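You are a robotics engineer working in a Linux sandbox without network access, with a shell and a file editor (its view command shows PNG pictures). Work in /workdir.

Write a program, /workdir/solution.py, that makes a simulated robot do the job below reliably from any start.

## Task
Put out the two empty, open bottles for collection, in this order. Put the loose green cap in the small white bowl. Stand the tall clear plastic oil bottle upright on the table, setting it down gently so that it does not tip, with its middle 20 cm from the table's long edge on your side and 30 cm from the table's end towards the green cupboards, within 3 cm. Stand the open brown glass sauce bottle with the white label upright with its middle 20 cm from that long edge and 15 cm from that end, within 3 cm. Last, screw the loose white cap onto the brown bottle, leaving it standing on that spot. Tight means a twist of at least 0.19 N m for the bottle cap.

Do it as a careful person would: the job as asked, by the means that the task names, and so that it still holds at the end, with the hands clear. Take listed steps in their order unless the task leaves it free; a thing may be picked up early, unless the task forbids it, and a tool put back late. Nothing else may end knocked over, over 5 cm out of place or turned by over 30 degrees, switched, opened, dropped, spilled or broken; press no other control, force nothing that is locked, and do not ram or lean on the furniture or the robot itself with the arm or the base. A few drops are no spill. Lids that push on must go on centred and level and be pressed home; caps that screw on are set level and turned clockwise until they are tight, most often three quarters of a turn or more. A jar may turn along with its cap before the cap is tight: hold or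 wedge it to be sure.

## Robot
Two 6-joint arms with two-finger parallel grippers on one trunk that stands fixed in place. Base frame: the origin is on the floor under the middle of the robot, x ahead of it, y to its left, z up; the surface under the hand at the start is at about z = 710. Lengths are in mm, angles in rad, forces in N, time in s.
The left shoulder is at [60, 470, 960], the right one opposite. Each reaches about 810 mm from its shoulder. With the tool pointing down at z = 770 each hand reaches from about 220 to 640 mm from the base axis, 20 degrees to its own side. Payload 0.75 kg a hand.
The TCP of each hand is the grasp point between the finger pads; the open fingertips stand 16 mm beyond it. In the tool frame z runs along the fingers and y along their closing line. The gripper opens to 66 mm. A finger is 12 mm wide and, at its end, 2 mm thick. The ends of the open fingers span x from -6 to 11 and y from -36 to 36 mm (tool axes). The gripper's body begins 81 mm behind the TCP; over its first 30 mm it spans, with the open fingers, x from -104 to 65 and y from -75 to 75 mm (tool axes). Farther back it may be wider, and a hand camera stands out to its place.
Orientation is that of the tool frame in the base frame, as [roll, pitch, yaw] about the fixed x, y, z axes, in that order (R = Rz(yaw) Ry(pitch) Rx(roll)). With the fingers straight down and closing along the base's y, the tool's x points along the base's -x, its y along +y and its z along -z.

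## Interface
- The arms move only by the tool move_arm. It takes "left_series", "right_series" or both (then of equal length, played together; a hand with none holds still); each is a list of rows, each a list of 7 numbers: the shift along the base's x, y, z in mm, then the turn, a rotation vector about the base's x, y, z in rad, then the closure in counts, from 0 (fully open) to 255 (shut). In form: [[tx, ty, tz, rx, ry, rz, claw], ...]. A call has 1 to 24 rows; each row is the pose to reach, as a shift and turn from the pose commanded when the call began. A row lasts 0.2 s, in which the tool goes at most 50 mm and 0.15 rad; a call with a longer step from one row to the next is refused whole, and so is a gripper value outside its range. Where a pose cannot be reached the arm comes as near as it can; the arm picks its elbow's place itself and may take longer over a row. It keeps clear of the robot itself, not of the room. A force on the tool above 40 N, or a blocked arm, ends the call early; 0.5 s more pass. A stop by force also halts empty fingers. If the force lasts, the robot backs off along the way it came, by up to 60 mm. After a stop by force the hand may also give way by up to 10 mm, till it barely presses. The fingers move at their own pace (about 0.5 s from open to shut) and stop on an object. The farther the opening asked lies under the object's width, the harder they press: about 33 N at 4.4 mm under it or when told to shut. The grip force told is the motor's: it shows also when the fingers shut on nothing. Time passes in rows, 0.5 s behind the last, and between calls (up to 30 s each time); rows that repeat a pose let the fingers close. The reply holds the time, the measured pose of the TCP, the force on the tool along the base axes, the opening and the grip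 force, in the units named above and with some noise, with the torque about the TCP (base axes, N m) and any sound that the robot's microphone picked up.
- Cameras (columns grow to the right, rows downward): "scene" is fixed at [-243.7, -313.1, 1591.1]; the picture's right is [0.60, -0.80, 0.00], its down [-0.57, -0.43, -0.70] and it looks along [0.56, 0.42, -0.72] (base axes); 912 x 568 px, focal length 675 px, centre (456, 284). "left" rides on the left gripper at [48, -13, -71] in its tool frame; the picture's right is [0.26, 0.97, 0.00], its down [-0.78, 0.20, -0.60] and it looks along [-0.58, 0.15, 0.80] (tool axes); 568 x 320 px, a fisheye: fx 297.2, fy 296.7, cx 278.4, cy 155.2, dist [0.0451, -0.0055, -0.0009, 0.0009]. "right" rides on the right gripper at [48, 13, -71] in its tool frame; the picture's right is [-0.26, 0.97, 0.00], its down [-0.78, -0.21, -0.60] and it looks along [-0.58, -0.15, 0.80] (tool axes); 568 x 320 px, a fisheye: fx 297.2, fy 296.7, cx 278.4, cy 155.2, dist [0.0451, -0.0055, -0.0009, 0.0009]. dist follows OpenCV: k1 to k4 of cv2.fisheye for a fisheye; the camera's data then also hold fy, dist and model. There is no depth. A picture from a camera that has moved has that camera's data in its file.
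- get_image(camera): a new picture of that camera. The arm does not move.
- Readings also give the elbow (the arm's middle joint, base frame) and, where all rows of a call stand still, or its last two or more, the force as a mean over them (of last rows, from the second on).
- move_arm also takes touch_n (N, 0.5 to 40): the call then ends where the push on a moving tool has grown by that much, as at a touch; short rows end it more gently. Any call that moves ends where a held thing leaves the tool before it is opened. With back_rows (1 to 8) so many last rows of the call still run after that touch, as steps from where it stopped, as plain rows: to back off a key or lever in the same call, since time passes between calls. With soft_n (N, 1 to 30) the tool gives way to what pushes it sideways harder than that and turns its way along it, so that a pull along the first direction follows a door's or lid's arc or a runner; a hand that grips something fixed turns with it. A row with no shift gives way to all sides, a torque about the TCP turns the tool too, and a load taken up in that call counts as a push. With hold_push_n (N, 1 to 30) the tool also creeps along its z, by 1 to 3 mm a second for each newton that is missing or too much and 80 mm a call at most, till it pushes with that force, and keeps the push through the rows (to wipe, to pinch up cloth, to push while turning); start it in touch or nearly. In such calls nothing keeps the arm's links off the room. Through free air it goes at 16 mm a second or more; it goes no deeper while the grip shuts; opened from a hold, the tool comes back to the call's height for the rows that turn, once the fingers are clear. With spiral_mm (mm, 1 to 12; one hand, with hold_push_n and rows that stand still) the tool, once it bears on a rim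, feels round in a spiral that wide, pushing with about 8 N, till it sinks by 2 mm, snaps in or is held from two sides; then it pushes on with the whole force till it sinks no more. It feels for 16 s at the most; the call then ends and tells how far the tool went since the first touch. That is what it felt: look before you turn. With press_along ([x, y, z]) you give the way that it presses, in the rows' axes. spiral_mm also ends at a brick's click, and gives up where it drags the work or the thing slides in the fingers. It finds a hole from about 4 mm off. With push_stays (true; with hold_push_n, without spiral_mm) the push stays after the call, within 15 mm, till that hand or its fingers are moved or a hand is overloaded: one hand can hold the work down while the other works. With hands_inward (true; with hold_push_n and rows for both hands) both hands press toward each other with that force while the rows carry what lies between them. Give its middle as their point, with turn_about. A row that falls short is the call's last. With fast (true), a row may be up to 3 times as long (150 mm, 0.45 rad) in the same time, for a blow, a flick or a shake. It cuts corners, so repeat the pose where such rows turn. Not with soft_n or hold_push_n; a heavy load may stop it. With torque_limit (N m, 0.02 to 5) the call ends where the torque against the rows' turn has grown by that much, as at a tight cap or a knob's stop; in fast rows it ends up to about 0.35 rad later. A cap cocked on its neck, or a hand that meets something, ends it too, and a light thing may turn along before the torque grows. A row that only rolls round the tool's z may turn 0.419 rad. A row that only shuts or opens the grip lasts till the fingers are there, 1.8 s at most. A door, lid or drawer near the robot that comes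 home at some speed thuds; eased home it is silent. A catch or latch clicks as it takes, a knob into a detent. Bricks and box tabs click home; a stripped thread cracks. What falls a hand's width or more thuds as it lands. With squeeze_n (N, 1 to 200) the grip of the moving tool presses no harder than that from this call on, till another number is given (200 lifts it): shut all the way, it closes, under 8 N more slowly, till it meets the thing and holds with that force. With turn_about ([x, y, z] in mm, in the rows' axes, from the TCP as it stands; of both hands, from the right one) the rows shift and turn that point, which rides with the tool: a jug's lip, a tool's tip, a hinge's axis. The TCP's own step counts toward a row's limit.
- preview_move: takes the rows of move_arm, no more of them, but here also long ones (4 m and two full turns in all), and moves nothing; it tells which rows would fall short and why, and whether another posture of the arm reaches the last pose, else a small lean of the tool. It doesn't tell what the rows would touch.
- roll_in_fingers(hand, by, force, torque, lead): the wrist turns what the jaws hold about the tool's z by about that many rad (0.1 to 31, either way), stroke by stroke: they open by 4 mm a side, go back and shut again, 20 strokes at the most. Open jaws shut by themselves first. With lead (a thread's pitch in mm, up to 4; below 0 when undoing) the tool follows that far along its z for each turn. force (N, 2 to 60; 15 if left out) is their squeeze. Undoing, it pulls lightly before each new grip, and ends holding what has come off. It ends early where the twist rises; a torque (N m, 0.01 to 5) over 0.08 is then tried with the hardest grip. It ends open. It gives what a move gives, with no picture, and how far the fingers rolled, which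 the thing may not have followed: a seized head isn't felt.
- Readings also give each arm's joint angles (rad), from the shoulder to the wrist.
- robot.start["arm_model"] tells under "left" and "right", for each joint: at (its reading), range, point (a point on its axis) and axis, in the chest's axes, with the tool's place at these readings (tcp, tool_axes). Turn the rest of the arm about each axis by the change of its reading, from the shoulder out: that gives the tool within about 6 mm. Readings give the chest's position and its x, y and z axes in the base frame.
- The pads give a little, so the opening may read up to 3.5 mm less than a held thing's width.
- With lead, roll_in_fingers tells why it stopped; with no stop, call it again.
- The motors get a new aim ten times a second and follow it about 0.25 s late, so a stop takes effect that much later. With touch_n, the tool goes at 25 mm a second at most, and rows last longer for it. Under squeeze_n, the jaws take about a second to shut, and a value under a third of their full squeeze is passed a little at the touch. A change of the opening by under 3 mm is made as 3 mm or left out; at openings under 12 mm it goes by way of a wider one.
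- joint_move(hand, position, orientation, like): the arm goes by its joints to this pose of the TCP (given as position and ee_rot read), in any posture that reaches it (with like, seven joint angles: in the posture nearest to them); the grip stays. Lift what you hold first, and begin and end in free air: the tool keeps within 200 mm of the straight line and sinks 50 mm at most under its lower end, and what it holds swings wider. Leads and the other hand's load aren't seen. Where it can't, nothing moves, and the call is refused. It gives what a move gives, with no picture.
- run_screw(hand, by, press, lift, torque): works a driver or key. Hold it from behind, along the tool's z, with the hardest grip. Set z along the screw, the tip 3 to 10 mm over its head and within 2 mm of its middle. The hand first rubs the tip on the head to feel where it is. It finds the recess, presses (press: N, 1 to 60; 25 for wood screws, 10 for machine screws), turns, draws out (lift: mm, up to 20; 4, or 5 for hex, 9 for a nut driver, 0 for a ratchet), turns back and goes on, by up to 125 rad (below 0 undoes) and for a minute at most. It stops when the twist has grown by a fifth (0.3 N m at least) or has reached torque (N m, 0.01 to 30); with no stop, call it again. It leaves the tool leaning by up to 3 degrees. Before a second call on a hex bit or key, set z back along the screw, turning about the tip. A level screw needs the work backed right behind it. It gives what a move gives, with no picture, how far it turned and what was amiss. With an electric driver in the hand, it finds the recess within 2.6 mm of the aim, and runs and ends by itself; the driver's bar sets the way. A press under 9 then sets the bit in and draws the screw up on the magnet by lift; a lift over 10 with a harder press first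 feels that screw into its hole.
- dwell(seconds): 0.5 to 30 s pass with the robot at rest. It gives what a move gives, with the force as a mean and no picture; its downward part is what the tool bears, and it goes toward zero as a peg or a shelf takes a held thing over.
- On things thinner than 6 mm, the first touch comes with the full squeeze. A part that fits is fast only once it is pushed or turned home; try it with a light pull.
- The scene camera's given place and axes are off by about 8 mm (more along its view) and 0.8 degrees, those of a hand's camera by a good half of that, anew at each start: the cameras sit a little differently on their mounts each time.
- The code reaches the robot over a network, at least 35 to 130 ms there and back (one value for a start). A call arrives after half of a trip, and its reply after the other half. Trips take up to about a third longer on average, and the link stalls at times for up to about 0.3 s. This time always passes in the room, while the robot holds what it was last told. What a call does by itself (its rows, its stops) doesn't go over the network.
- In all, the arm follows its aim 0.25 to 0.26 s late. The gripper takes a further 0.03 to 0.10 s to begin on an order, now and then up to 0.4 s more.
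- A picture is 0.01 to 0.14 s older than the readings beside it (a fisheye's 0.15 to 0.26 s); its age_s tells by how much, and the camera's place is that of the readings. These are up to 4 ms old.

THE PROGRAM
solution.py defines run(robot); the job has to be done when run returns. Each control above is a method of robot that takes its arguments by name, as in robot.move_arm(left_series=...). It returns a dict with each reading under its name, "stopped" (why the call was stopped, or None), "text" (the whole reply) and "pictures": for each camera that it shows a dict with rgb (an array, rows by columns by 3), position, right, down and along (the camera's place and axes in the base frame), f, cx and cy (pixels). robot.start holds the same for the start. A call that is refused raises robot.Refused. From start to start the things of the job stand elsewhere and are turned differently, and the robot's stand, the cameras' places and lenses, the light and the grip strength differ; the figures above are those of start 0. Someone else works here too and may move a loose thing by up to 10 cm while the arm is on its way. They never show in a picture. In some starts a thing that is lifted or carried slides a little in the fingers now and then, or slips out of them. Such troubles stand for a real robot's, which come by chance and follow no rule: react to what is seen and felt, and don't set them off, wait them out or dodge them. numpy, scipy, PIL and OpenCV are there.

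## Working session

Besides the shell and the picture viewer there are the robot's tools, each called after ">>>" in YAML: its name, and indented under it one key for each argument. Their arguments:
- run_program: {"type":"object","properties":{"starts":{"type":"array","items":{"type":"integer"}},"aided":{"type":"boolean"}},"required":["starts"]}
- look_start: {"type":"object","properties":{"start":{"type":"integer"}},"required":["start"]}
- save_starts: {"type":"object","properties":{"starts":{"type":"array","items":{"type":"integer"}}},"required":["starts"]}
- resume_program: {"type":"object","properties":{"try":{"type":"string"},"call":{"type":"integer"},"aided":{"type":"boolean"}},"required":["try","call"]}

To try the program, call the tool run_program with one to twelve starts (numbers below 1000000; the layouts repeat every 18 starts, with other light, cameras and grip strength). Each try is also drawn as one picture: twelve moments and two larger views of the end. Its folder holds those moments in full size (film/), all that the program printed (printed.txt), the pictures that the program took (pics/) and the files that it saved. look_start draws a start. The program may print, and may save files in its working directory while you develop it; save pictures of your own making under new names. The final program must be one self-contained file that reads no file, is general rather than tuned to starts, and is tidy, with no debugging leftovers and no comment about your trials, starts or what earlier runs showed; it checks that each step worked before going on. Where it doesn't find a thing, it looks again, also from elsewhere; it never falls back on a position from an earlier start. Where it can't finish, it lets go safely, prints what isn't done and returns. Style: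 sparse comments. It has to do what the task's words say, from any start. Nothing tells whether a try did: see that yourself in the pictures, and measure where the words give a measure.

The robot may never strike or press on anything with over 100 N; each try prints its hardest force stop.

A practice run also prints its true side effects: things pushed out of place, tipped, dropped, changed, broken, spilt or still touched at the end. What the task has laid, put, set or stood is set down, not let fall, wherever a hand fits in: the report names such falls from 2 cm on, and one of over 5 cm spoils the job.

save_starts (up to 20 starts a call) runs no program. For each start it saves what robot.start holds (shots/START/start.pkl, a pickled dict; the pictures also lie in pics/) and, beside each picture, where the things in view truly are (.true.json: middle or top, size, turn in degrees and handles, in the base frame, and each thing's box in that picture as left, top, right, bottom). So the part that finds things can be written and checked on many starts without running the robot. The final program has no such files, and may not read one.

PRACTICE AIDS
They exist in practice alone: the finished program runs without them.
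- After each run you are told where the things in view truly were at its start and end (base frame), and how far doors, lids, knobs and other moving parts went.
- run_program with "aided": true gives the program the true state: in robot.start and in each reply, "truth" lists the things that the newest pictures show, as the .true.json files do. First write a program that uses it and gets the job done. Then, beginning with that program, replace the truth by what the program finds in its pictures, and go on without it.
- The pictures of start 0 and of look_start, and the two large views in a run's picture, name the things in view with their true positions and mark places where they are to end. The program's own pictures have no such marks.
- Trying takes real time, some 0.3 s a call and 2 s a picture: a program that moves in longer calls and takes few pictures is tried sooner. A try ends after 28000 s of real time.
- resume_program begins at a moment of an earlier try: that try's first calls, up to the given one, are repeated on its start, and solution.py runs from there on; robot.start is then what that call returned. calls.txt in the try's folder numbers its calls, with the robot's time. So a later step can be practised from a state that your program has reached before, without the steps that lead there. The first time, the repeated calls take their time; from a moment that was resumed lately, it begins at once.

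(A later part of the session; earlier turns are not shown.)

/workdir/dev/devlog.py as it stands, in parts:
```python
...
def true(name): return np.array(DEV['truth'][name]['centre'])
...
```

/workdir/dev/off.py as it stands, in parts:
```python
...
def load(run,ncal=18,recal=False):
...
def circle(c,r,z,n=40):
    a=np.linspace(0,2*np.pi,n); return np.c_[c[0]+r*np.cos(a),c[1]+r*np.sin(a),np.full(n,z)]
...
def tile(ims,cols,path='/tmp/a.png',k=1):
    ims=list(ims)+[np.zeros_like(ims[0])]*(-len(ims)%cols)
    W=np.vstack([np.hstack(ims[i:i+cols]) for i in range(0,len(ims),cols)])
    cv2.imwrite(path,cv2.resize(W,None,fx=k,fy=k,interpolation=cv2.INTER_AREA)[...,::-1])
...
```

```bash
cd /workdir; cat dev/p2_see.py; cat dev/devlog.py; cat dev/e6.py
```

```text
# ---------------------------------------------------------------- finding things

def ramp(value, low, high):
    return np.clip((value - low) / (high - low), 0, 1)


def learn_wood(views):
    """The table's colour in one camera; all other colours are told relative to it."""
    patch = np.array(list(itertools.product(range(320, 520, 10), range(-180, 300, 10), [TABLE_Z])))
    colours = []
    for view in views:
        uv = view.project(patch)
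        colours.append(sample(view.chroma, uv)[view.shows(uv)])
    views[0].hand.wood = np.median(np.vstack(colours), 0)


def colour_maps(view):
    """How much each pixel looks like each colour: 0 to 1 for searching, and unbounded for placing edges."""
    red, yellow = np.moveaxis(view.chroma / view.hand.wood, -1, 0).astype(np.float32)
    wood = ramp(red, 0.35, 0.65) * ramp(red, 1.9, 1.5) * ramp(yellow, 0.25, 0.5) * ramp(yellow, 2.2, 1.8)
    light = np.log(view.smooth[..., 1] + 12)
    light -= np.median(light[wood > 0.5]) if (wood > 0.5).sum() > 2000 else np.median(light)
    red_light = np.exp(light) * np.exp(view.chroma[..., 0])
    return {
        "wood": wood * ramp(light, -1.1, -0.7),
        "white": ramp(red, 0.65, 0.4) * ramp(red, -0.7, -0.4) * ramp(yellow, 0.85, 0.55) * ramp(light, -0.75, -0.4),
        "green": ramp(red, -0.1, -0.6) * ramp(yellow, 0.1, 0.35) * ramp(yellow, 2.0, 1.5),
        "yellow": ramp(red, 0.95, 0.7) * ramp(red, -0.3, 0) * ramp(yellow, 1.3, 1.8),
        "red": ramp(red, 1.25, 1.6) * ramp(light, -0.9, -0.6),
        "brown": ramp(light, -0.35, -0.75) * ramp(red, 0.3, 0.9),
        "greener": (np.exp(light) - red_light) * 1.5,
        "bluer": np.exp(light + view.chroma[..., 1]),
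        "warmer": 0.5 * (red + yellow),
        "lighter": np.exp(light),
        "darker": -np.minimum(np.exp(light), 1.2),
    }


def around(radius, height, first=0, last=330, count=12):
    """Points on a circle as (towards the camera, sideways, up); the angles are in degrees."""
    angle = np.radians(np.linspace(first, last, count))
    return np.c_[radius * np.cos(angle), radius * np.sin(angle), np.full(count, height)]


def beside(radius, *heights):
    return np.array([[0, side * radius, height] for height in heights for side in (1, -1)])


class Shape:
    """A round thing: its size, where which colours show (or, with a minus, don't), and its edges.

    An edge is (image, radius, height, kind): "top" is the far rim of a top face, "under" and "over" are the lower and
    upper border of a band on the near side, and "side" is the outline up to a second height.
    """

    def __init__(self, name, radius, height, colours, edges):
        self.name, self.radius, self.height, self.colours, self.edges = name, radius, height, colours, edges

    def likeness(self, view, places, z=TABLE_Z):
        """How well the picture fits the thing standing at each place, and whether it would be in view there."""
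        ahead = unit(view.p[:2] - places)
        frames = np.zeros((len(places), 3, 3))
        frames[:, 0, :2], frames[:, 1, :2], frames[:, 2, 2] = ahead, ahead[:, ::-1] * [-1, 1], 1
        feet = np.c_[places, np.full(len(places), z)]
        fit, seen = np.ones(len(places)), np.ones(len(places), bool)
        for colour, points in self.colours:
            uv = view.project(feet[:, None] + points @ frames)
            shown, value = view.shows(uv), sample(view.colour(colour.strip("-")), uv)
            share = (value * shown).sum(1) / (shown.sum(1) + 1e-6)
            fit *= 1 - share if colour.startswith("-") else share
            seen &= shown.mean(1) > 0.45
        return fit * seen, seen

    def outline(self, eye, foot, axis):
        """Edge points that can be seen from the eye, each with its edge's direction, its way out and its image."""
        front = unit(eye - foot - axis * ((eye - foot) @ axis))
        across, distance = np.cross(axis, front), (eye - foot) @ front
        for image, radius, height, kind in self.edges:
            limit = np.arccos(min(1, radius / distance))
            if kind == "top":
                angle = np.linspace(limit + 0.1, 2 * np.pi - limit - 0.1, 36)
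            elif kind in ("under", "over"):
                angle = np.linspace(-0.85 * limit, 0.85 * limit, 14)
            else:
                angle, height = np.repeat([limit, -limit], 7), np.tile(np.linspace(height, kind, 7), 2)[:, None]
            radial = np.cos(angle)[:, None] * front + np.sin(angle)[:, None] * across
            upward = np.tile(axis, (len(angle), 1))
            along = np.cross(axis, radial) if isinstance(kind, str) else upward
            if kind == "top" or limit > 0.3:
                yield foot + radius * radial + height * axis, along, {"under": -upward, "over": upward}.get(kind, radial), image


GREEN_CAP = Shape("green cap", 18.5, 18,
                  [("green", np.vstack([around(13, 18), around(5, 18)])),
                   ("-green", np.vstack([around(26, 18, 90, 270, 7), around(26, 0, -70, 70, 5)]))],
                  [("greener", 17.3, 17, "top"), ("greener", 17.8, 1, "under")])
WHITE_CAP = Shape("white cap", 16, 24,
                  [("white", np.vstack([around(11.5, 24), around(4, 24)])),
                   ("-white", np.vstack([around(23, 24, 90, 270, 7), around(23, 0, -70, 70, 5)]))],
                  [("bluer", 16, 23.5, "top"), ("bluer", 16, 0, "under")])
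BOWL = Shape("white bowl", 45, 45,
             [("white", np.vstack([around(39, 45), around(28, 45)])), ("-white", around(54, 45, 70, 290))],
             [("bluer", 45, 45, "top")])
MORTAR = Shape("mortar", 80, 240, [("red", around(70, 135, count=24)), ("-red", around(92, 135, 80, 280))], [])
OIL = Shape("oil bottle", 50, 273,
            [("yellow", np.vstack([around(36, h, -60, 60, 5) for h in (30, 60, 90)])),
             ("-yellow", beside(56, 30, 60, 90))],
            [("greener", 18, 257, "over"), ("greener", 18, 252, "under"), ("greener", 18, 253, 256)])
OIL_RING = Shape("oil bottle", 50, 273,
                 [("green", around(18, 254.5, -65, 65)), ("-green", np.vstack([beside(25, 253, 256), around(18, 245, -40, 40, 4)]))],
                 OIL.edges)
SAUCE = Shape("sauce bottle", 45, 200,
              [("white", np.vstack([around(13.5, h, -50, 50, 5) for h in (171, 176)])),
               ("brown", np.vstack([around(16, h, -55, 55, 5) for h in (125, 140, 155)])),
               ("-brown", beside(26, 135, 150, 165))],
              [("lighter", 13.5, 180, "over"), ("lighter", 13.5, 167, "under"), ("darker", 12.2, 184, 197),
               ("darker", 15, 152, 160)])


def best_place(shape, views, low, high, step, z=TABLE_Z):
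    """The place between two corners where most pictures show the thing, and the pictures that do."""
    places = np.array(list(itertools.product(*[np.arange(a, b + 0.1, step) for a, b in zip(low, high)])))
    fits, seen = map(np.array, zip(*[shape.likeness(view, places, z) for view in views]))
    votes = (fits - 0.2 * seen).sum(0)
    best = votes.argmax()
    return places[best], votes[best], [view for view, fit in zip(views, fits[:, best]) if fit > 0.3]


def fit_edges(shape, views, foot, spread=(20, 20, 3), axis=UP, tips=(), reach=5.0):
    """Slide the thing, and tip it about the given axes, until its edges lie on the pictures'.

    Returns its foot, its axis and the share of the edge points that agree.
    """
    spread = np.r_[spread, [0.3] * len(tips)]
    tips = np.reshape(tips, (-1, 3))
    x = np.zeros(len(spread))
    for within in (reach, reach / 2, 1.5, 1.0):
        now_foot, now_turn = foot + x[:3], turn(x[3:] @ tips)
        marks, expected = [], 0
        for view in views:
            for points, along, outward, image in shape.outline(view.p, now_foot, now_turn @ axis):
                uv = view.project(points)
                normals = unit(view.project(points + 0.1 * along) - uv)[:, ::-1] * [1, -1]
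                normals *= np.sign(((view.project(points + 0.1 * outward) - uv) * normals).sum(1))[:, None]
                pixels = max(2.0, within * view.focal[0] / np.linalg.norm(points[0] - view.p))
                offsets, strength = edge_offsets(view.colour(image), uv, normals, pixels, falling=True)
                shown = view.shows(uv) & view.shows(uv + 3 * normals)
                keep = shown & (strength > 0.06)
                expected += shown.sum()
                marks.append((view, (points[keep] - now_foot) @ now_turn, (uv + normals * offsets[:, None])[keep], normals[keep]))

        def misfit(x):
            tipped = turn(x[3:] @ tips)
            return np.concatenate([((view.project(foot + x[:3] + points @ tipped.T) - uv) * normals).sum(1)
                                   for view, points, uv, normals in marks] + [2 * x / spread])

        x = robust_fit(misfit, x, (2 * within, within, 1.0), priors=len(x))
    return foot + x[:3], turn(x[3:] @ tips) @ axis, (abs(misfit(x)[:-len(x)]) < 1.5).sum() / max(expected, 12)


def find_corner(views):
    """The table's corner on the right of the robot, and the directions along its end and its long edge."""
    def contrast(view, points, inward):
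        inner, outer = view.project(points + 8 * inward), view.project(points - 8 * inward)
        shown = view.shows(inner) & view.shows(outer)
        return (sample(view.colour("wood"), inner) - sample(view.colour("wood"), outer)) * shown, shown

    def search(positions, span, inward, along):
        points = positions[:, None, None] * inward + span[:, None] * along + TABLE_Z * UP
        steps, shown = np.sum([contrast(view, points, inward) for view in views], 0).sum(-1)
        return positions[(steps / (shown + 30)).argmax()]

    def directions(angle):
        return turn([0, 0, angle]).T[:2]

    ahead, left = directions(0)
    x = np.array([search(np.arange(60.0, 420, 3), np.arange(-150.0, 400, 10), ahead, left),
                  search(np.arange(-520.0, -60, 3), np.arange(320.0, 700, 10), left, ahead), 0])
    for reach in (10, 5, 3):
        marks = []
        for view, (k, length) in itertools.product(views, ((0, 650), (1, 450))):
            inward, along = directions(x[2])[[k, 1 - k]]
            points = np.r_[x[:2], TABLE_Z] + np.arange(10.0, length, 10)[:, None] * along
            uv = view.project(points)
            normals = unit(view.project(points + along) - uv)[:, ::-1] * [1, -1]
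            normals *= np.sign(((view.project(points - inward) - uv) * normals).sum(1))[:, None]
            offsets, strength = edge_offsets(view.colour("warmer"), uv, normals, reach, falling=True)
            keep = (contrast(view, points, inward)[0] > 0.3) & (strength > 0.15) & ((view.p - points[0]) @ inward > 0)
            marks += [(*spot[:2], k) for spot in view.on_plane(uv + normals * offsets[:, None], TABLE_Z)[keep]]
        marks = np.reshape(marks, (-1, 3))
        edge = marks[:, 2].astype(int)
        if np.bincount(edge, minlength=2).min() < 15:
            return None
        x = robust_fit(lambda x: ((marks[:, :2] - x[:2]) * directions(x[2])[edge, :2]).sum(1), x, (reach, 3, 2))
    return x[:2], directions(x[2])[:, :2]


# ======== dev only
import pickle, time
np.set_printoptions(precision=1, suppress=True, linewidth=170)
DEV = dict(views=[], truth=None, f=None, robot=None, t=0)
def note(*a):
    if DEV['f'] is None: DEV['f'] = open('notes.txt', 'w')
    print('%6.1f' % DEV['t'], *a, file=DEV['f'], flush=True)
_look, _read = Hand.look, Hand.read
def _dev_look(self):
    r = self.robot.get_image(camera=self.side)
    pic = r['pictures'][self.side]
    DEV['views'].append(dict(side=self.side, pic=pic, q=self.q, opening=self.opening, truth=r.get('truth'), t=DEV['t'],
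                             je=self.joint_error.copy(), me=self.mount_error.copy(), n=self.robot._n))
    if r.get('truth'): DEV['truth'].update({t['name']: t for t in r['truth']})
    return View(self, pic)
def _dev_read(self, reply):
    DEV['t'] = reply['time']; DEV['reply'] = reply
    if DEV['truth'] is None: DEV['truth'] = {}
    if reply.get('truth'): DEV['truth'].update({t['name']: t for t in reply['truth']})
    if reply.get('stopped'): note('STOPPED', self.side, reply['stopped'])
    extra = [l for l in reply['text'].split('\n') if not l.startswith(('left_', 'right_', 'time', 'chest', 'left joints', 'right joints', 'stops so far', 'stopped in'))]
    if extra: note('TEXT', extra)
    return _read(self, reply)
Hand.look, Hand.read = _dev_look, _dev_read
def dump(robot):
    pickle.dump(dict(views=DEV['views'], start=dict(robot.start)), open('log.pkl', 'wb'))
def true(name): return np.array(DEV['truth'][name]['centre'])
def resume(robot, run):
    d = pickle.load(open(f'/workdir/runs/{run}/log.pkl', 'rb'))
    now = robot.start
    robot.start = d['start']
    hands = Hand(robot, 'left'), Hand(robot, 'right')
    reply = robot.dwell(seconds=0.5)
    for h in hands:
        View(h, d['start']['pictures'][h.side])
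        v = [v for v in d['views'] if v['side'] == h.side][-1]
        h.joint_error, h.mount_error = v['je'], v['me']
        h.read(reply); h.claw = 255 if reply[h.side + '_grasp_force'] > 3 else int(255 * (1 - h.opening / 66))
    return hands
def tr(*names):
    return ' '.join('%s %s y%.0f t%d' % (n[:6], np.array(DEV['truth'][n]['centre']).astype(int), DEV['truth'][n]['yaw'], DEV['truth'][n]['tilt']) for n in names)
def st(h, tag, p=None): note(tag, h.p, '' if p is None else h.p - p, 'F', h.force, 'T', (h.torque * 100).round(), 'w', h.opening, 'q6 %.3f' % h.q[5])
SURVEY = {'left': [(300, 80, -0.2, 0.0, 0), (330, 130, 0.0, -0.45, 0), (420, 200, 0.0, -0.35, -0.6), (380, 330, 0.0, -0.35, 0),
          (330, 270, -0.5, 0.0, 0), (350, 160, -0.3, 0.5, 0), (330, 40, -0.2, 0.55, 0), (300, 200, 0.0, -0.2, 1.2), (260, 340, 0.0, -0.25, 0)],
          'right': [(300, -80, 0.2, 0.0, 0), (330, -110, 0.0, -0.45, 0), (410, -180, 0.0, -0.33, -0.6), (370, -230, 0.0, -0.4, 0),
          (330, -270, 0.4, 0.1, 0), (320, -280, 0.2, 0.45, 0), (350, -140, 0.2, 0.5, 0), (300, -200, 0.0, -0.2, -1.2), (280, -130, -0.3, 0.1, 0)]}
def park(h): h.move(np.array([260, h.outward*400, 1080]), tool_axes())
def run(robot):
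    hands = L, R = Hand(robot, 'left'), Hand(robot, 'right')
    try:
        views = []
        for h in hands: h.anchor()
        park(R)
        for hand in hands:
            for x, y, heading, lean, roll in SURVEY[hand.side]:
                t=np.array([x, y, 1045.]); hand.move(t, tool_axes(heading, lean, roll), rest=2); note(hand.p-t, hand.sag*1000)
                views.append(hand.look())
            park(hand)
    finally: dump(robot)
```

```bash
cd /workdir; cat dev/e3.py dev/e4.py dev/e5.py dev/off.py dev/c4.py dev/c5.py dev/v2.py; ls runs runs/018_start19 runs/008_start0 | head -80
```

```text
SURVEY = {'left': [(300, 80, -0.2, 0.0, 0), (330, 130, 0.0, -0.45, 0), (420, 200, 0.0, -0.35, -0.6), (380, 330, 0.0, -0.35, 0),
          (330, 270, -0.5, 0.0, 0), (350, 160, -0.3, 0.5, 0), (300, 200, 0.0, -0.2, 1.2), (260, 340, 0.0, -0.25, 0)],
          'right': [(300, -80, 0.2, 0.0, 0), (330, -110, 0.0, -0.45, 0), (410, -180, 0.0, -0.33, -0.6), (370, -230, 0.0, -0.4, 0),
          (330, -270, 0.4, 0.1, 0), (350, -160, 0.3, 0.5, 0), (300, -200, 0.0, -0.2, -1.2), (280, -130, -0.3, 0.1, 0)]}
def park(h): h.move(np.array([h.p[0],h.p[1],1045.])) if h.p[2]<1000 else None; h.move(np.array([260, h.outward*400, 1080]), tool_axes())
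def survey(hands):
    views = []
    park(hands[1])
    for hand in hands:
        for x, y, heading, lean, roll in SURVEY[hand.side]:
            hand.move(np.array([x, y, 1045.]), tool_axes(heading, lean, roll), rest=2)
            views.append(hand.look())
        park(hand)
    return views
def st(h,tag,p=None): note(tag,h.p,'' if p is None else h.p-p,'F',h.force,'T',(h.torque*100).round(),'w',h.opening)
def goto(h,p,R,tol=1.5,speed=160):
    h.move(p,R,speed=speed); n=h.robot._n; e=h.p-p; ok=h.settle(p,R,tol); note('settle',ok,h.robot._n-n,e,h.p-p)
def bottle(h,name,goal,hg):
    b=true(name); d=b[:2]-h.shoulder[:2]; hd=np.arctan2(d[1],d[0]); u=np.r_[unit(d),0]
    g=np.r_[b[:2],TABLE_Z+hg]
    for lean in np.arange(.75,1.4,.05):
        R=tool_axes(hd,lean)
        if np.linalg.norm(g-200*R[:,2]-h.shoulder)<580: break
    note(name,'lean',lean)
    h.move(np.r_[(g-160*u)[:2],1045],R); h.look()
    h.move(g-160*u,R); h.look()
    goto(h,g-70*u,R,3); h.look()
    b=true(name); g=np.r_[b[:2],TABLE_Z+hg]-3*R[:,0]+2*R[:,2]
    goto(h,g-25*u,R,2,80); h.look()
    goto(h,g,R,1.5,50); h.look()
    h.grip(0); st(h,'grip',g); h.look(); note(DEV['truth'][name])
    z=h.p[2]
    goto(h,g+20*UP,R,3,50); h.look(); note(DEV['truth'][name])
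    t=np.r_[goal+g[:2]-b[:2],g[2]]
    goto(h,t+20*UP,R,3,80); h.look(); note(DEV['truth'][name])
    for k in range(14):
        h.shift([0,0,-2.5],rest=0); st(h,'down',t)
    h.look(); note(DEV['truth'][name])
    h.shift([0,0,5]); st(h,'up',t)
    h.grip(45); st(h,'open',t); h.grip(66); h.look(); note(DEV['truth'][name])
    h.move(t-80*u+10*UP,R,speed=80); h.look(); note(DEV['truth'][name])
def run(robot):
    hands = L, R = Hand(robot, 'left'), Hand(robot, 'right')
    try:
        views = survey(hands)
        print('misfit', calibrate(hands, views))
        for h in hands: h.read(DEV['reply']); print(np.degrees(h.joint_error), h.mount_error[:3], np.degrees(h.mount_error[3:]))
        corner=true('bottle cap')[:2]-[140,60]
        c=true('lid'); Rr=tool_axes(0,-.25)
        g=np.r_[c[:2],TABLE_Z+21]-3*Rr[:,0]
        L.move(np.r_[g[:2],1045],Rr)
        for dz in (120,50): goto(L,g+dz*UP,Rr,3); L.look()
        goto(L,g,Rr,1.5,50); L.look(); L.grip(0); st(L,'grip',g); L.look()
        L.move(g+100*UP,Rr); L.look(); note(DEV['truth']['lid'])
        b=true('small bowl'); t=np.r_[b[:2]+g[:2]-c[:2],g[2]]
        goto(L,t+100*UP,Rr,3); L.look(); goto(L,t+50*UP,Rr,2); L.look(); goto(L,t+20*UP,Rr,2,50)
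        for k in range(9):
            L.shift([0,0,-2.5],rest=0); st(L,'down',t)
        L.look(); note(DEV['truth']['lid']); L.shift([0,0,5]); L.grip(44); st(L,'open',t); L.look()
        L.move(t+100*UP,Rr,speed=80); L.grip(66); L.look(); note(DEV['truth']['lid'])
        L.move(np.r_[L.p[:2],1045])
        bottle(L,'sunflower oil bottle',corner+[200,300],261); park(L)
        bottle(R,'fish sauce bottle',corner+[200,150],180)
        R.move(np.r_[R.p[:2],1000])
        c=true('bottle cap'); Rr=tool_axes(0.0,0)
        g=np.r_[c[:2],TABLE_Z+24]-1*Rr[:,0]
        R.move(np.r_[g[:2],1000],Rr)
        for dz in (120,50): goto(R,g+dz*UP,Rr,3); R.look()
        goto(R,g,Rr,1.,50); R.look(); R.grip(0); st(R,'grip',g); R.look(); note(DEV['truth']['bottle cap'])
        R.move(np.r_[g[:2],990],Rr); R.look(); note(DEV['truth']['bottle cap'])
        b=true('fish sauce bottle'); t=np.r_[b[:2]+g[:2]-c[:2],g[2]+200]
        for dz in (50,25,8): goto(R,t+dz*UP,Rr,1,80); R.look(); note(DEV['truth']['bottle cap'],DEV['truth']['fish sauce bottle'])
        print('calls',robot._n)
    finally: dump(robot)
N=('bottle cap','fish sauce bottle')
def run(robot):
    L,R=resume(robot,'008_start0'); h=R
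    try:
        R.anchor(); R.look(); note(tr(*N))
        p=R.p+[0,0,25]; R.move(p)
        R.move(p,tool_axes(0,0,-2)); st(R,'roll',p); Rr=tool_axes(0,0,-3.7); R.move(p,Rr); st(R,'roll',p); R.settle(p,Rr)
        R.look(); note(tr(*N), 'in hand',R.R.T@(true(N[0])-R.p))
        t=R.p+np.r_[true(N[1])[:2]-true(N[0])[:2],0]; t[2]=945
        R.move(t,Rr); R.look(); note(tr(*N))
        for k in range(16):
            z=R.p[2]; R.shift(np.r_[(t-R.p)[:2]*.7,-2.5],rest=0,slack=.7)
            if R.p[2]<922: st(R,'down',t); note(R.lead()*1000,R.sag*1000)
            if R.p[2]<922 and z-R.p[2]<.7: break
        R.look(); note(tr(*N)); print('call',robot._n)
        R.lean_on(18); st(R,'lean',t); R.look(); note(tr(*N),R.lead()*1000)
        for k in range(3):
            r=R.play([(R.aim_p,R.aim_R@turn([0,0,.2*i])) for i in range(1,7)],torque_limit=.22); st(R,'turn',t); R.look(); note(tr(*N))
        R.lean_on(31); st(R,'lean',t); R.look(); note(tr(*N),R.lead()*1000)
        for k in range(1):
            r=R.play([(R.aim_p,R.aim_R@turn([0,0,.1*i])) for i in range(1,20)],torque_limit=.22); st(R,'turn',t); R.look(); note(tr(*N),R.lead()*1000)
            if r: break
        R.strain(np.zeros(6)); st(R,'relax',t)
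        R.look(); note(tr(*N))
        R.grip(50); st(R,'open',t); R.shift([0,0,50]); R.look(); note(tr(*N))
    finally: dump(robot)
def run(robot):
    global SETTLE
    hands = L, R = Hand(robot, 'left'), Hand(robot, 'right')
    try:
        for h,poses in ((R,[((400,-100,1010),tool_axes()),((330,-230,760),tool_axes())]),):
            for p,Rr in poses:
                p=np.array(p,float)
                for gain in (.3,.6,.85):
                    SETTLE=gain; rng=np.random.default_rng(1); E=[]; N=[]
                    h.move(np.r_[p[:2],h.p[2]],Rr);h.move(p+[0,0,30],Rr)
                    for k in range(8):
                        t=p+[0,0,30]+rng.normal(size=3)*rng.choice([3,8]); h.move(t,Rr,speed=80); E.append(h.p-t)
                        n=robot._n; ok=h.settle(t,Rr,0.8); N.append(robot._n-n)
                    print(h.side,gain,'rms',np.sqrt((np.array(E)**2).mean(0)),'max',abs(np.array(E)).max(0),'settle',N)
    finally:
        dump(robot)
import pickle,glob,os,sys
exec(open('/workdir/dev/p1_core.py').read())
for _p in ('p2_see.py',):
    if os.path.exists('/workdir/dev/'+_p): exec(open('/workdir/dev/'+_p).read())
np.set_printoptions(precision=1,suppress=True,linewidth=170)
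class Fake: pass
def load(run,ncal=18,recal=False):
    d=pickle.load(open(f'/workdir/runs/{run}/log.pkl','rb')); rb=Fake(); rb.start=d['start']
    H={s:Hand(rb,s) for s in ('left','right')}
    for s in H: View(H[s],rb.start['pictures'][s])
    V=[]
    for v in d['views']:
        h=H[v['side']]; h.q=v['q']; h.opening=v['opening']; w=View(h,v['pic']); w.truth={t['name']:t for t in v['truth'] or []}; w.t=v['t']; w.n=v['n']; V.append(w)
    cache=f'/workdir/runs/{run}/cal.pkl'
    last={v['side']:v for v in d['views']}
    if not recal and all(np.any(v['je']) for v in last.values()) and len(last)==2:
        for s in H: H[s].joint_error,H[s].mount_error=last[s]['je'],last[s]['me']
    elif os.path.exists(cache) and not recal:
        for s,(a,b) in pickle.load(open(cache,'rb')).items(): H[s].joint_error,H[s].mount_error=a,b
    else:
        print('misfit',calibrate(list(H.values()),V[:ncal])); pickle.dump({s:(h.joint_error,h.mount_error) for s,h in H.items()},open(cache,'wb'))
    for v in V: v.place()
    T={t['name']:np.array(t.get('centre',t.get('top'))) for t in d['start'].get('truth') or []}
    return H,V,T
def circle(c,r,z,n=40):
    a=np.linspace(0,2*np.pi,n); return np.c_[c[0]+r*np.cos(a),c[1]+r*np.sin(a),np.full(n,z)]
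def draw(im,uv,col,k=1):
    cv2.polylines(im,[(((uv+.5)*k-.5)*16).astype(np.int32)],False,col,1,cv2.LINE_AA,4)
def tile(ims,cols,path='/tmp/a.png',k=1):
    ims=list(ims)+[np.zeros_like(ims[0])]*(-len(ims)%cols)
    W=np.vstack([np.hstack(ims[i:i+cols]) for i in range(0,len(ims),cols)])
    cv2.imwrite(path,cv2.resize(W,None,fx=k,fy=k,interpolation=cv2.INTER_AREA)[...,::-1])
def scatter(x,y,title='',c=None,w=280,h=220,line=False):
    im=np.full((h,w,3),255,np.uint8); x=np.asarray(x,float); y=np.asarray(y,float)
    x0,x1,y0,y1=x.min(),x.max()+1e-9,y.min(),y.max()+1e-9
    X=lambda v:(10+(v-x0)/(x1-x0)*(w-20)); Y=lambda v:(h-25-(v-y0)/(y1-y0)*(h-50))
    if x0<0<x1: cv2.line(im,(int(X(0)),20),(int(X(0)),h-20),(200,200,200))
    if y0<0<y1: cv2.line(im,(0,int(Y(0))),(w,int(Y(0))),(200,200,200))
    for i in range(len(x)):
        t=i/len(x) if c is None else c[i]
        cv2.circle(im,(int(X(x[i])),int(Y(y[i]))),2,(int(255*t),60,int(255*(1-t))),-1)
    cv2.putText(im,title,(3,13),0,.42,(0,0,0)); cv2.putText(im,'x %.3g..%.3g y %.3g..%.3g'%(x0,x1,y0,y1),(3,h-6),0,.42,(0,0,0))
    cv2.rectangle(im,(0,0),(w-1,h-1),(0,0,0)); return im
from off import *
import time
NM={'lid':GREEN_CAP,'bottle cap':WHITE_CAP,'small bowl':BOWL,'sunflower oil bottle':OIL,'fish sauce bottle':SAUCE}
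for s in sys.argv[1:]:
    H,V,T=load(f'018_start{s}')
    for v in V:
        for n,t in v.truth.items(): T[n]=np.array(t.get('centre',t.get('top')))
    for h in H.values(): learn_wood([v for v in V if v.hand is h])
    t0=time.process_time(); c,D=find_corner(V); print(s,'corner',c-(T['bottle cap'][:2]-[140,60]),'yaw %.2f'%np.degrees(D[0,1]),'t%.1f'%(time.process_time()-t0),end=' | ')
    for n,sh in NM.items():
        t0=time.process_time(); p,votes,vs=best_place(sh,V,c,(740,520),6); t1=time.process_time()
        f,_,ag=fit_edges(sh,vs,np.r_[p,710])
        print(n[:4],(p-T[n][:2]).round(),'v%.1f n%d'%(votes,len(vs)),(f-np.r_[T[n][:2],710]),'%.2f'%ag,end=' | ')
    print('t%.1f %.1f'%(t1-t0,time.process_time()-t1))
from off import *
H,V,T=load('008_start0',16)
for h in H.values(): learn_wood([v for v in V[:16] if v.hand is h])
ims=[]
for n,sh,idx in (('lid',GREEN_CAP,[16,17,18,20,25]),('small bowl',BOWL,[21,22,25]),('sunflower oil bottle',OIL_RING,[26,27,28,29,30,33,36]),('fish sauce bottle',SAUCE,[38,39,40,42,44,47,53,55]),('bottle cap',WHITE_CAP,[48,49,50,51,53])):
    for i in idx:
        v=V[i]; t=np.array(v.truth[n]['centre']) if n in v.truth else T[n]; foot=t-[0,0,{'lid':9,'small bowl':22,'sunflower oil bottle':136,'fish sauce bottle':100,'bottle cap':12}[n]]
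        p,votes,vs=best_place(sh,[v],t[:2]-41,t[:2]+41,3,foot[2])
        f,ax,ag=fit_edges(sh,[v],np.r_[p,foot[2]],spread=(20,20,6))
        print(n[:6],i,p-t[:2],'v%.2f'%votes,f-foot,'%.2f'%ag)
        im=v.rgb.copy()
        for P,*_ in sh.outline(v.p,f,ax):
            for u in v.project(P): cv2.circle(im,(int(u[0]*16),int(u[1]*16)),14,(255,0,255),-1,cv2.LINE_AA,4)
        c=v.project(f+UP*sh.edges[0][2]).astype(int); c=np.clip(c,100,[468,220]); im=im[c[1]-100:c[1]+100,c[0]-100:c[0]+100].copy(); cv2.putText(im,str(i),(4,16),0,.5,(0,255,255),2); ims.append(im)
tile(ims,7,k=1.2)
from off import *
H,V,T=load(sys.argv[1]); idx=eval(sys.argv[2]); ims=[]
for i in idx:
    im=V[i].rgb.copy(); cv2.putText(im,f'{i} t{V[i].t:.0f}',(4,16),0,.55,(0,255,255),2); ims.append(im)
tile(ims,int(sys.argv[3]),k=float(sys.argv[4]))
runs:
002_start1
003_start0
004_start0
004_start4
006_start0
007_start0
008_start0
009_start0
010_start0
011_start0
011_start4
012_start0
012_start4
013_start0
013_start4
014_start0
015_start0
016_start0
017_start0
018_start19
018_start20
018_start21
018_start22
018_start23
018_start24
018_start25
018_start26
018_start27

runs/008_start0:
calls.txt
film
film.png
log.pkl
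notes.txt
pics
printed.txt
solution.py

runs/018_start19:
cal.pkl
calls.txt
film
film.png
log.pkl
notes.txt
pics
printed.txt
solution.py
```

View /workdir/start0/pics/000_scene.png

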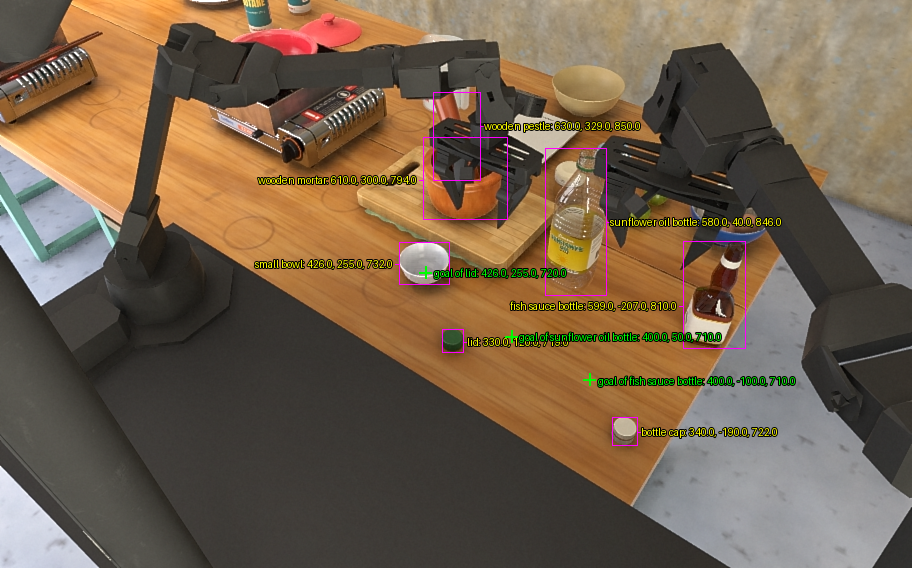

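```bash
cd /workdir/dev; python v2.py 008_start0 "[16,17,18,19,20,21,22,23,25,26,27,28,29,30,31,33,36,37,38,39,40,42,44,47,48,49,50,51,53,55]" 5 0.6; ls ../shots | head -50; python - <<'E'
import json,glob
for s in range(0,18):
    fs=glob.glob(f'/workdir/shots/{s}/pics/*scene*.true.json')+glob.glob(f'/workdir/shots/{s}/*scene*.true.json')
    if not fs: continue
    d=json.load(open(fs[0]))
    d=d if isinstance(d,list) else d.get('things',d)
    print(s,' | '.join('%s %s'%(t['name'][:9],[round(x) for x in t.get('centre',t.get('top'))[:2]]) for t in d))
E
```

```text
0
1
10
11
12
13
14
15
16
17
18
19
2
20
21
22
23
24
25
26
27
28
29
3
30
31
32
33
34
35
36
37
4
5
6
7
8
9
0 lid [330, 120] | small bow [426, 255] | sunflower [580, 40] | arm mount [340, 400] | fish sauc [599, -207] | bottle ca [340, -190] | wooden mo [610, 300] | wooden pe [630, 329]
1 lid [238, 120] | small bow [274, 199] | sunflower [488, 40] | arm mount [340, 400] | fish sauc [534, -181] | wooden pe [538, 329] | wooden mo [518, 300] | bottle ca [340, -190] | chopping  [518, 320] | non-slip  [515, 308]
2 lid [330, 170] | small bow [422, 242] | sunflower [580, 90] | arm mount [340, 450] | fish sauc [488, -48] | bottle ca [340, -140] | wooden pe [630, 379]
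3 lid [289, 70] | small bow [383, 264] | sunflower [539, -10] | arm mount [390, 350] | fish sauc [522, -196] | bottle ca [390, -240] | wooden pe [589, 279] | wooden mo [569, 250] | chopping  [569, 270] | non-slip  [566, 258]
4 lid [351, 20] | small bow [342, 179] | sunflower [601, -60] | arm mount [440, 300] | fish sauc [596, -236] | wooden pe [651, 229] | wooden mo [631, 200] | bottle ca [440, -290] | chopping  [631, 220] | non-slip  [628, 208]
5 lid [330, 120] | small bow [367, 310] | sunflower [580, 40] | arm mount [340, 400] | fish sauc [620, -141] | bottle ca [340, -190] | wooden pe [630, 329] | wooden mo [610, 300] | chopping  [610, 320]
6 lid [243, 120] | small bow [338, 174] | sunflower [493, 40] | arm mount [340, 400] | fish sauc [583, -202] | bottle ca [340, -190] | wooden pe [543, 329] | wooden mo [523, 300]
7 lid [301, 70] | small bow [368, 291] | sunflower [551, -10] | arm mount [390, 350] | fish sauc [579, -160] | wooden pe [601, 279] | wooden mo [581, 250] | bottle ca [390, -240] | chopping  [581, 270] | non-slip  [578, 258]
8 lid [330, 170] | small bow [382, 396] | sunflower [580, 90] | arm mount [340, 450] | fish sauc [489, -76] | bottle ca [340, -140]
9 lid [244, 120] | small bow [311, 318] | sunflower [494, 40] | arm mount [340, 400] | fish sauc [538, -163] | bottle ca [340, -190] | wooden pe [544, 329] | wooden mo [524, 300] | chopping  [524, 320] | non-slip  [521, 308]
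10 lid [280, 70] | small bow [323, 297] | sunflower [530, -10] | arm mount [290, 350] | fish sauc [641, -164] | bottle ca [290, -240] | wooden pe [580, 279] | wooden mo [560, 250] | chopping  [560, 270] | non-slip  [557, 258]
11 lid [280, 70] | small bow [294, 261] | sunflower [530, -10] | arm mount [290, 350] | fish sauc [429, -241] | bottle ca [290, -240] | wooden pe [580, 279] | wooden mo [560, 250]
12 lid [306, 70] | small bow [316, 264] | sunflower [556, -10] | arm mount [390, 350] | fish sauc [543, -125] | wooden pe [606, 279] | bottle ca [390, -240] | wooden mo [586, 250] | chopping  [586, 270] | non-slip  [583, 258]
13 lid [330, 120] | small bow [422, 260] | sunflower [580, 40] | arm mount [340, 400] | fish sauc [492, -89] | wooden pe [630, 329] | wooden mo [610, 300] | bottle ca [340, -190] | chopping  [610, 320] | non-slip  [607, 308]
14 lid [252, 120] | small bow [331, 337] | sunflower [502, 40] | arm mount [340, 400] | fish sauc [518, -185] | bottle ca [340, -190] | wooden pe [552, 329] | wooden mo [532, 300]
15 lid [330, 120] | small bow [336, 246] | sunflower [580, 40] | arm mount [340, 400] | fish sauc [650, -130] | bottle ca [340, -190] | wooden pe [630, 329] | wooden mo [610, 300] | chopping  [610, 320] | non-slip  [607, 308]
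16 lid [280, 70] | small bow [287, 287] | sunflower [530, -10] | arm mount [290, 350] | fish sauc [497, -219] | bottle ca [290, -240] | wooden pe [580, 279] | wooden mo [560, 250]
17 lid [330, 20] | small bow [344, 248] | sunflower [580, -60] | arm mount [340, 300] | fish sauc [605, -297] | bottle ca [340, -290]
```

View /tmp/a.png

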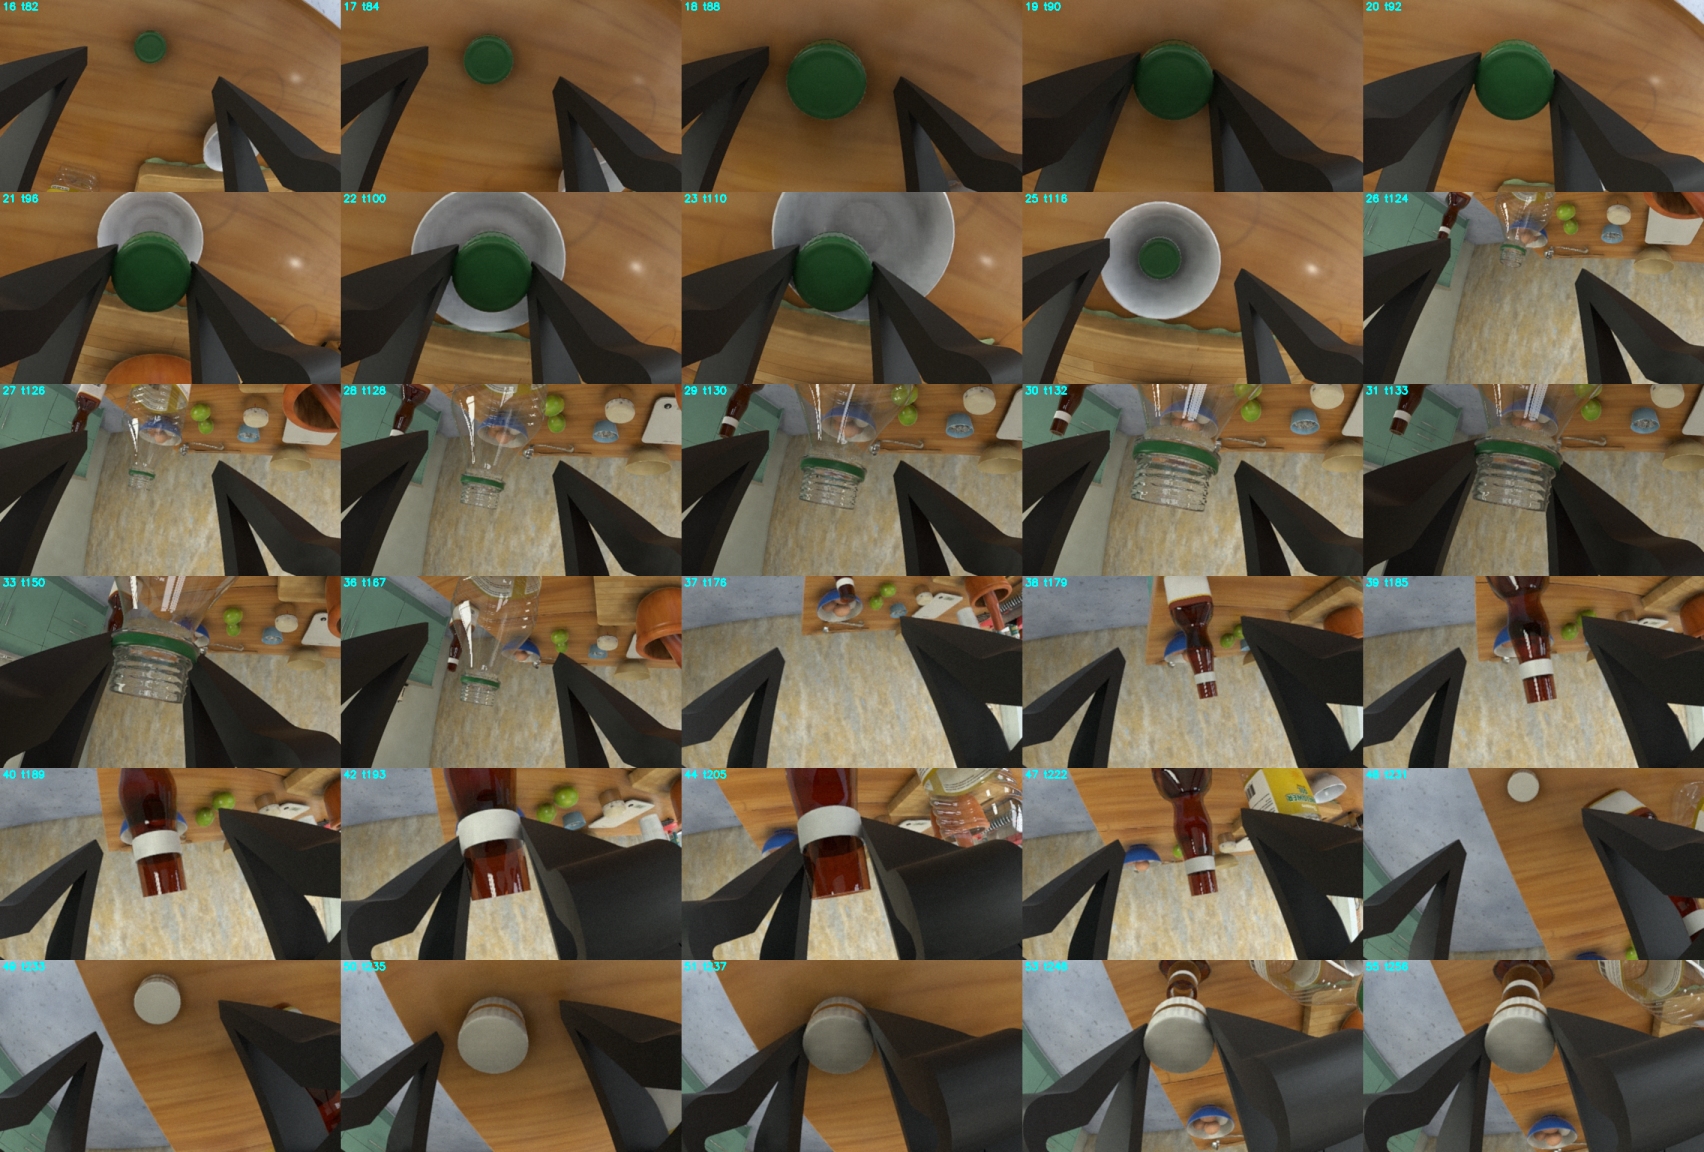

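```bash
cd /workdir/dev; cat > /tmp/h.py <<'E'
import sys; sys.path.insert(0,'/workdir/dev')
from off import *
F=np.array([[3, 3, 9, 7], [4, 7, -6, 11], [4, 13, -25, 15], [4, 20, -50, 22], [4, 22, -75, 24]],float)
B=np.array([[0,0,-105,32],[0,25,-105,32],[0,-25,-105,32],[0,48,-105,30],[0,-48,-105,30],[46,0,-80,26],[-50,0,-115,30],[-80,0,-108,28],[0,0,-150,42],[0,0,-200,42]],float)
ims=[]
for s in (0,3,5,7,10,12):
    st=pickle.load(open(f'/workdir/shots/{s}/start.pkl','rb')); pic=st['pictures']['scene']; im=cv2.resize(np.array(pic['rgb']),None,fx=2,fy=2,interpolation=cv2.INTER_CUBIC)
    im=(255*(im/255.)**.55).astype(np.uint8)
    Rc=np.array([pic['right'],pic['down'],pic['along']]).T; pc=np.array(pic['position'])
    for side in ('right',):
        p=np.array(st[side+'_position']); R=Rotation.from_euler('xyz',st[side+'_ee_rot']).as_matrix()
        f=F+[0,33,0,0]; b=np.vstack([f,f*[1,-1,1,1],B]); v=(p+b[:,:3]@R.T-pc)@Rc
        uv=2*(v[:,:2]/v[:,2:]*pic['f']+[pic['cx'],pic['cy']])
        for u,r,d in zip(uv,b[:,3],v[:,2]): cv2.circle(im,tuple(int(x) for x in u),int(2*r*pic['f']/d),(0,255,0),1,cv2.LINE_AA)
        c=np.clip(uv[10].astype(int),250,[im.shape[1]-250,im.shape[0]-250]); ims.append(im[c[1]-250:c[1]+250,c[0]-250:c[0]+250])
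tile(ims,3)
print(st['arm_model']['right'])
E
python /tmp/h.py
```

```text
{'at': [0.87022, 0.08482, 0.0, 1.44025, -0.00209, 1.62909, 0.86865], 'range': [[-3.05433, 3.05433], [-1.81514, 1.22173], [0.0, 0.0], [0.03491, 3.10669], [-3.05433, 3.05433], [-1.8326, 2.19911], [-3.05433, 3.05433]], 'point': [[60.0, -470.0, -48.1], [60.0, -470.0, 0.0], [60.0, -470.0, 0.0], [114.6, -405.2, 293.9], [243.5, -252.5, 303.0], [307.9, -176.1, 307.6], [307.2, -177.3, 202.8]], 'axis': [[0.0, 0.0, 1.0], [-0.7644, 0.6447, 0.0], [0.0, 0.0, 0.0], [-0.7644, 0.6447, 0.0], [0.644, 0.7636, 0.0457], [-0.7644, 0.6448, -0.0022], [-0.0064, -0.011, -0.9999]], 'slides': [False, False, False, False, False, False, False], 'tcp': [306.6, -178.3, 107.9], 'tool_axes': [[-1.0, -0.0006, 0.0056], [-0.0006, 0.9999, -0.011], [-0.0056, -0.011, -0.9999]]}
```

View /tmp/a.png

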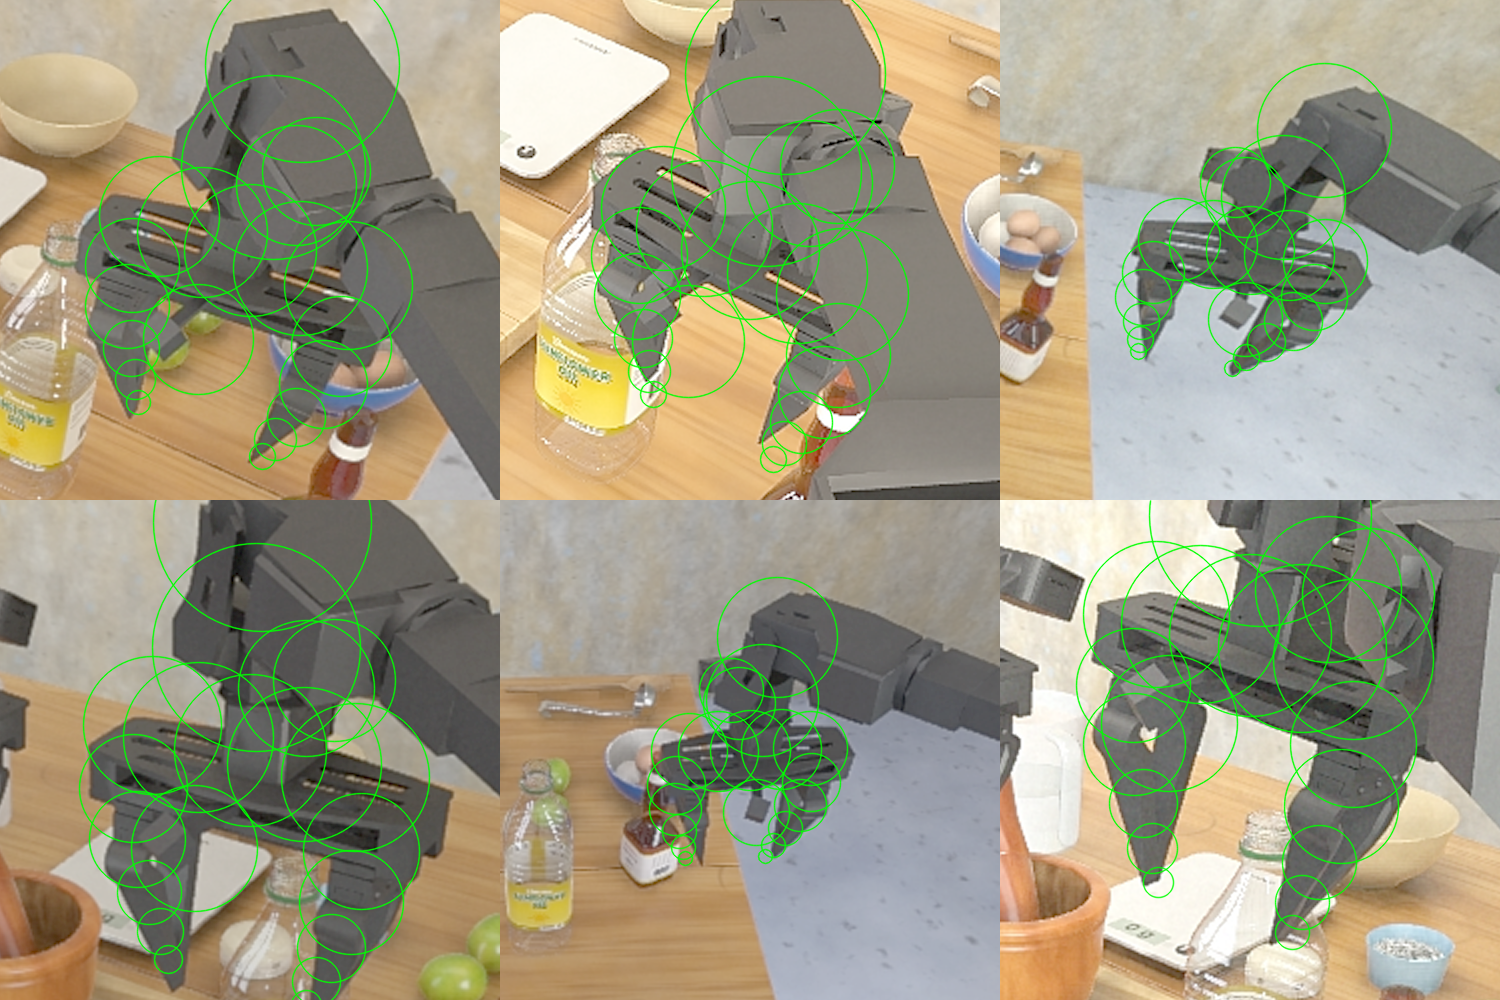

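```bash
cd /workdir/runs/017_start0; ls film; python - <<'E'
import cv2,glob,numpy as np
fs=sorted(glob.glob('film/*'))
ims=[cv2.imread(f) for f in fs]; print(ims[0].shape)
sel=[ims[i] for i in (0,2,3,5,7,9)]
sel=[(255*(cv2.resize(i[40:440,400:860],None,fx=1.25,fy=1.25)/255.)**.6).astype(np.uint8) for i in sel]
cv2.imwrite('/tmp/a.png',np.vstack([np.hstack(sel[:3]),np.hstack(sel[3:])]))
E
```

```text
00_256s.png
01_256s.png
02_271s.png
03_271s.png
04_271s.png
05_287s.png
06_287s.png
07_303s.png
08_303s.png
09_303s.png
10_308s.png
11_308s.png
(400, 640, 3)
```

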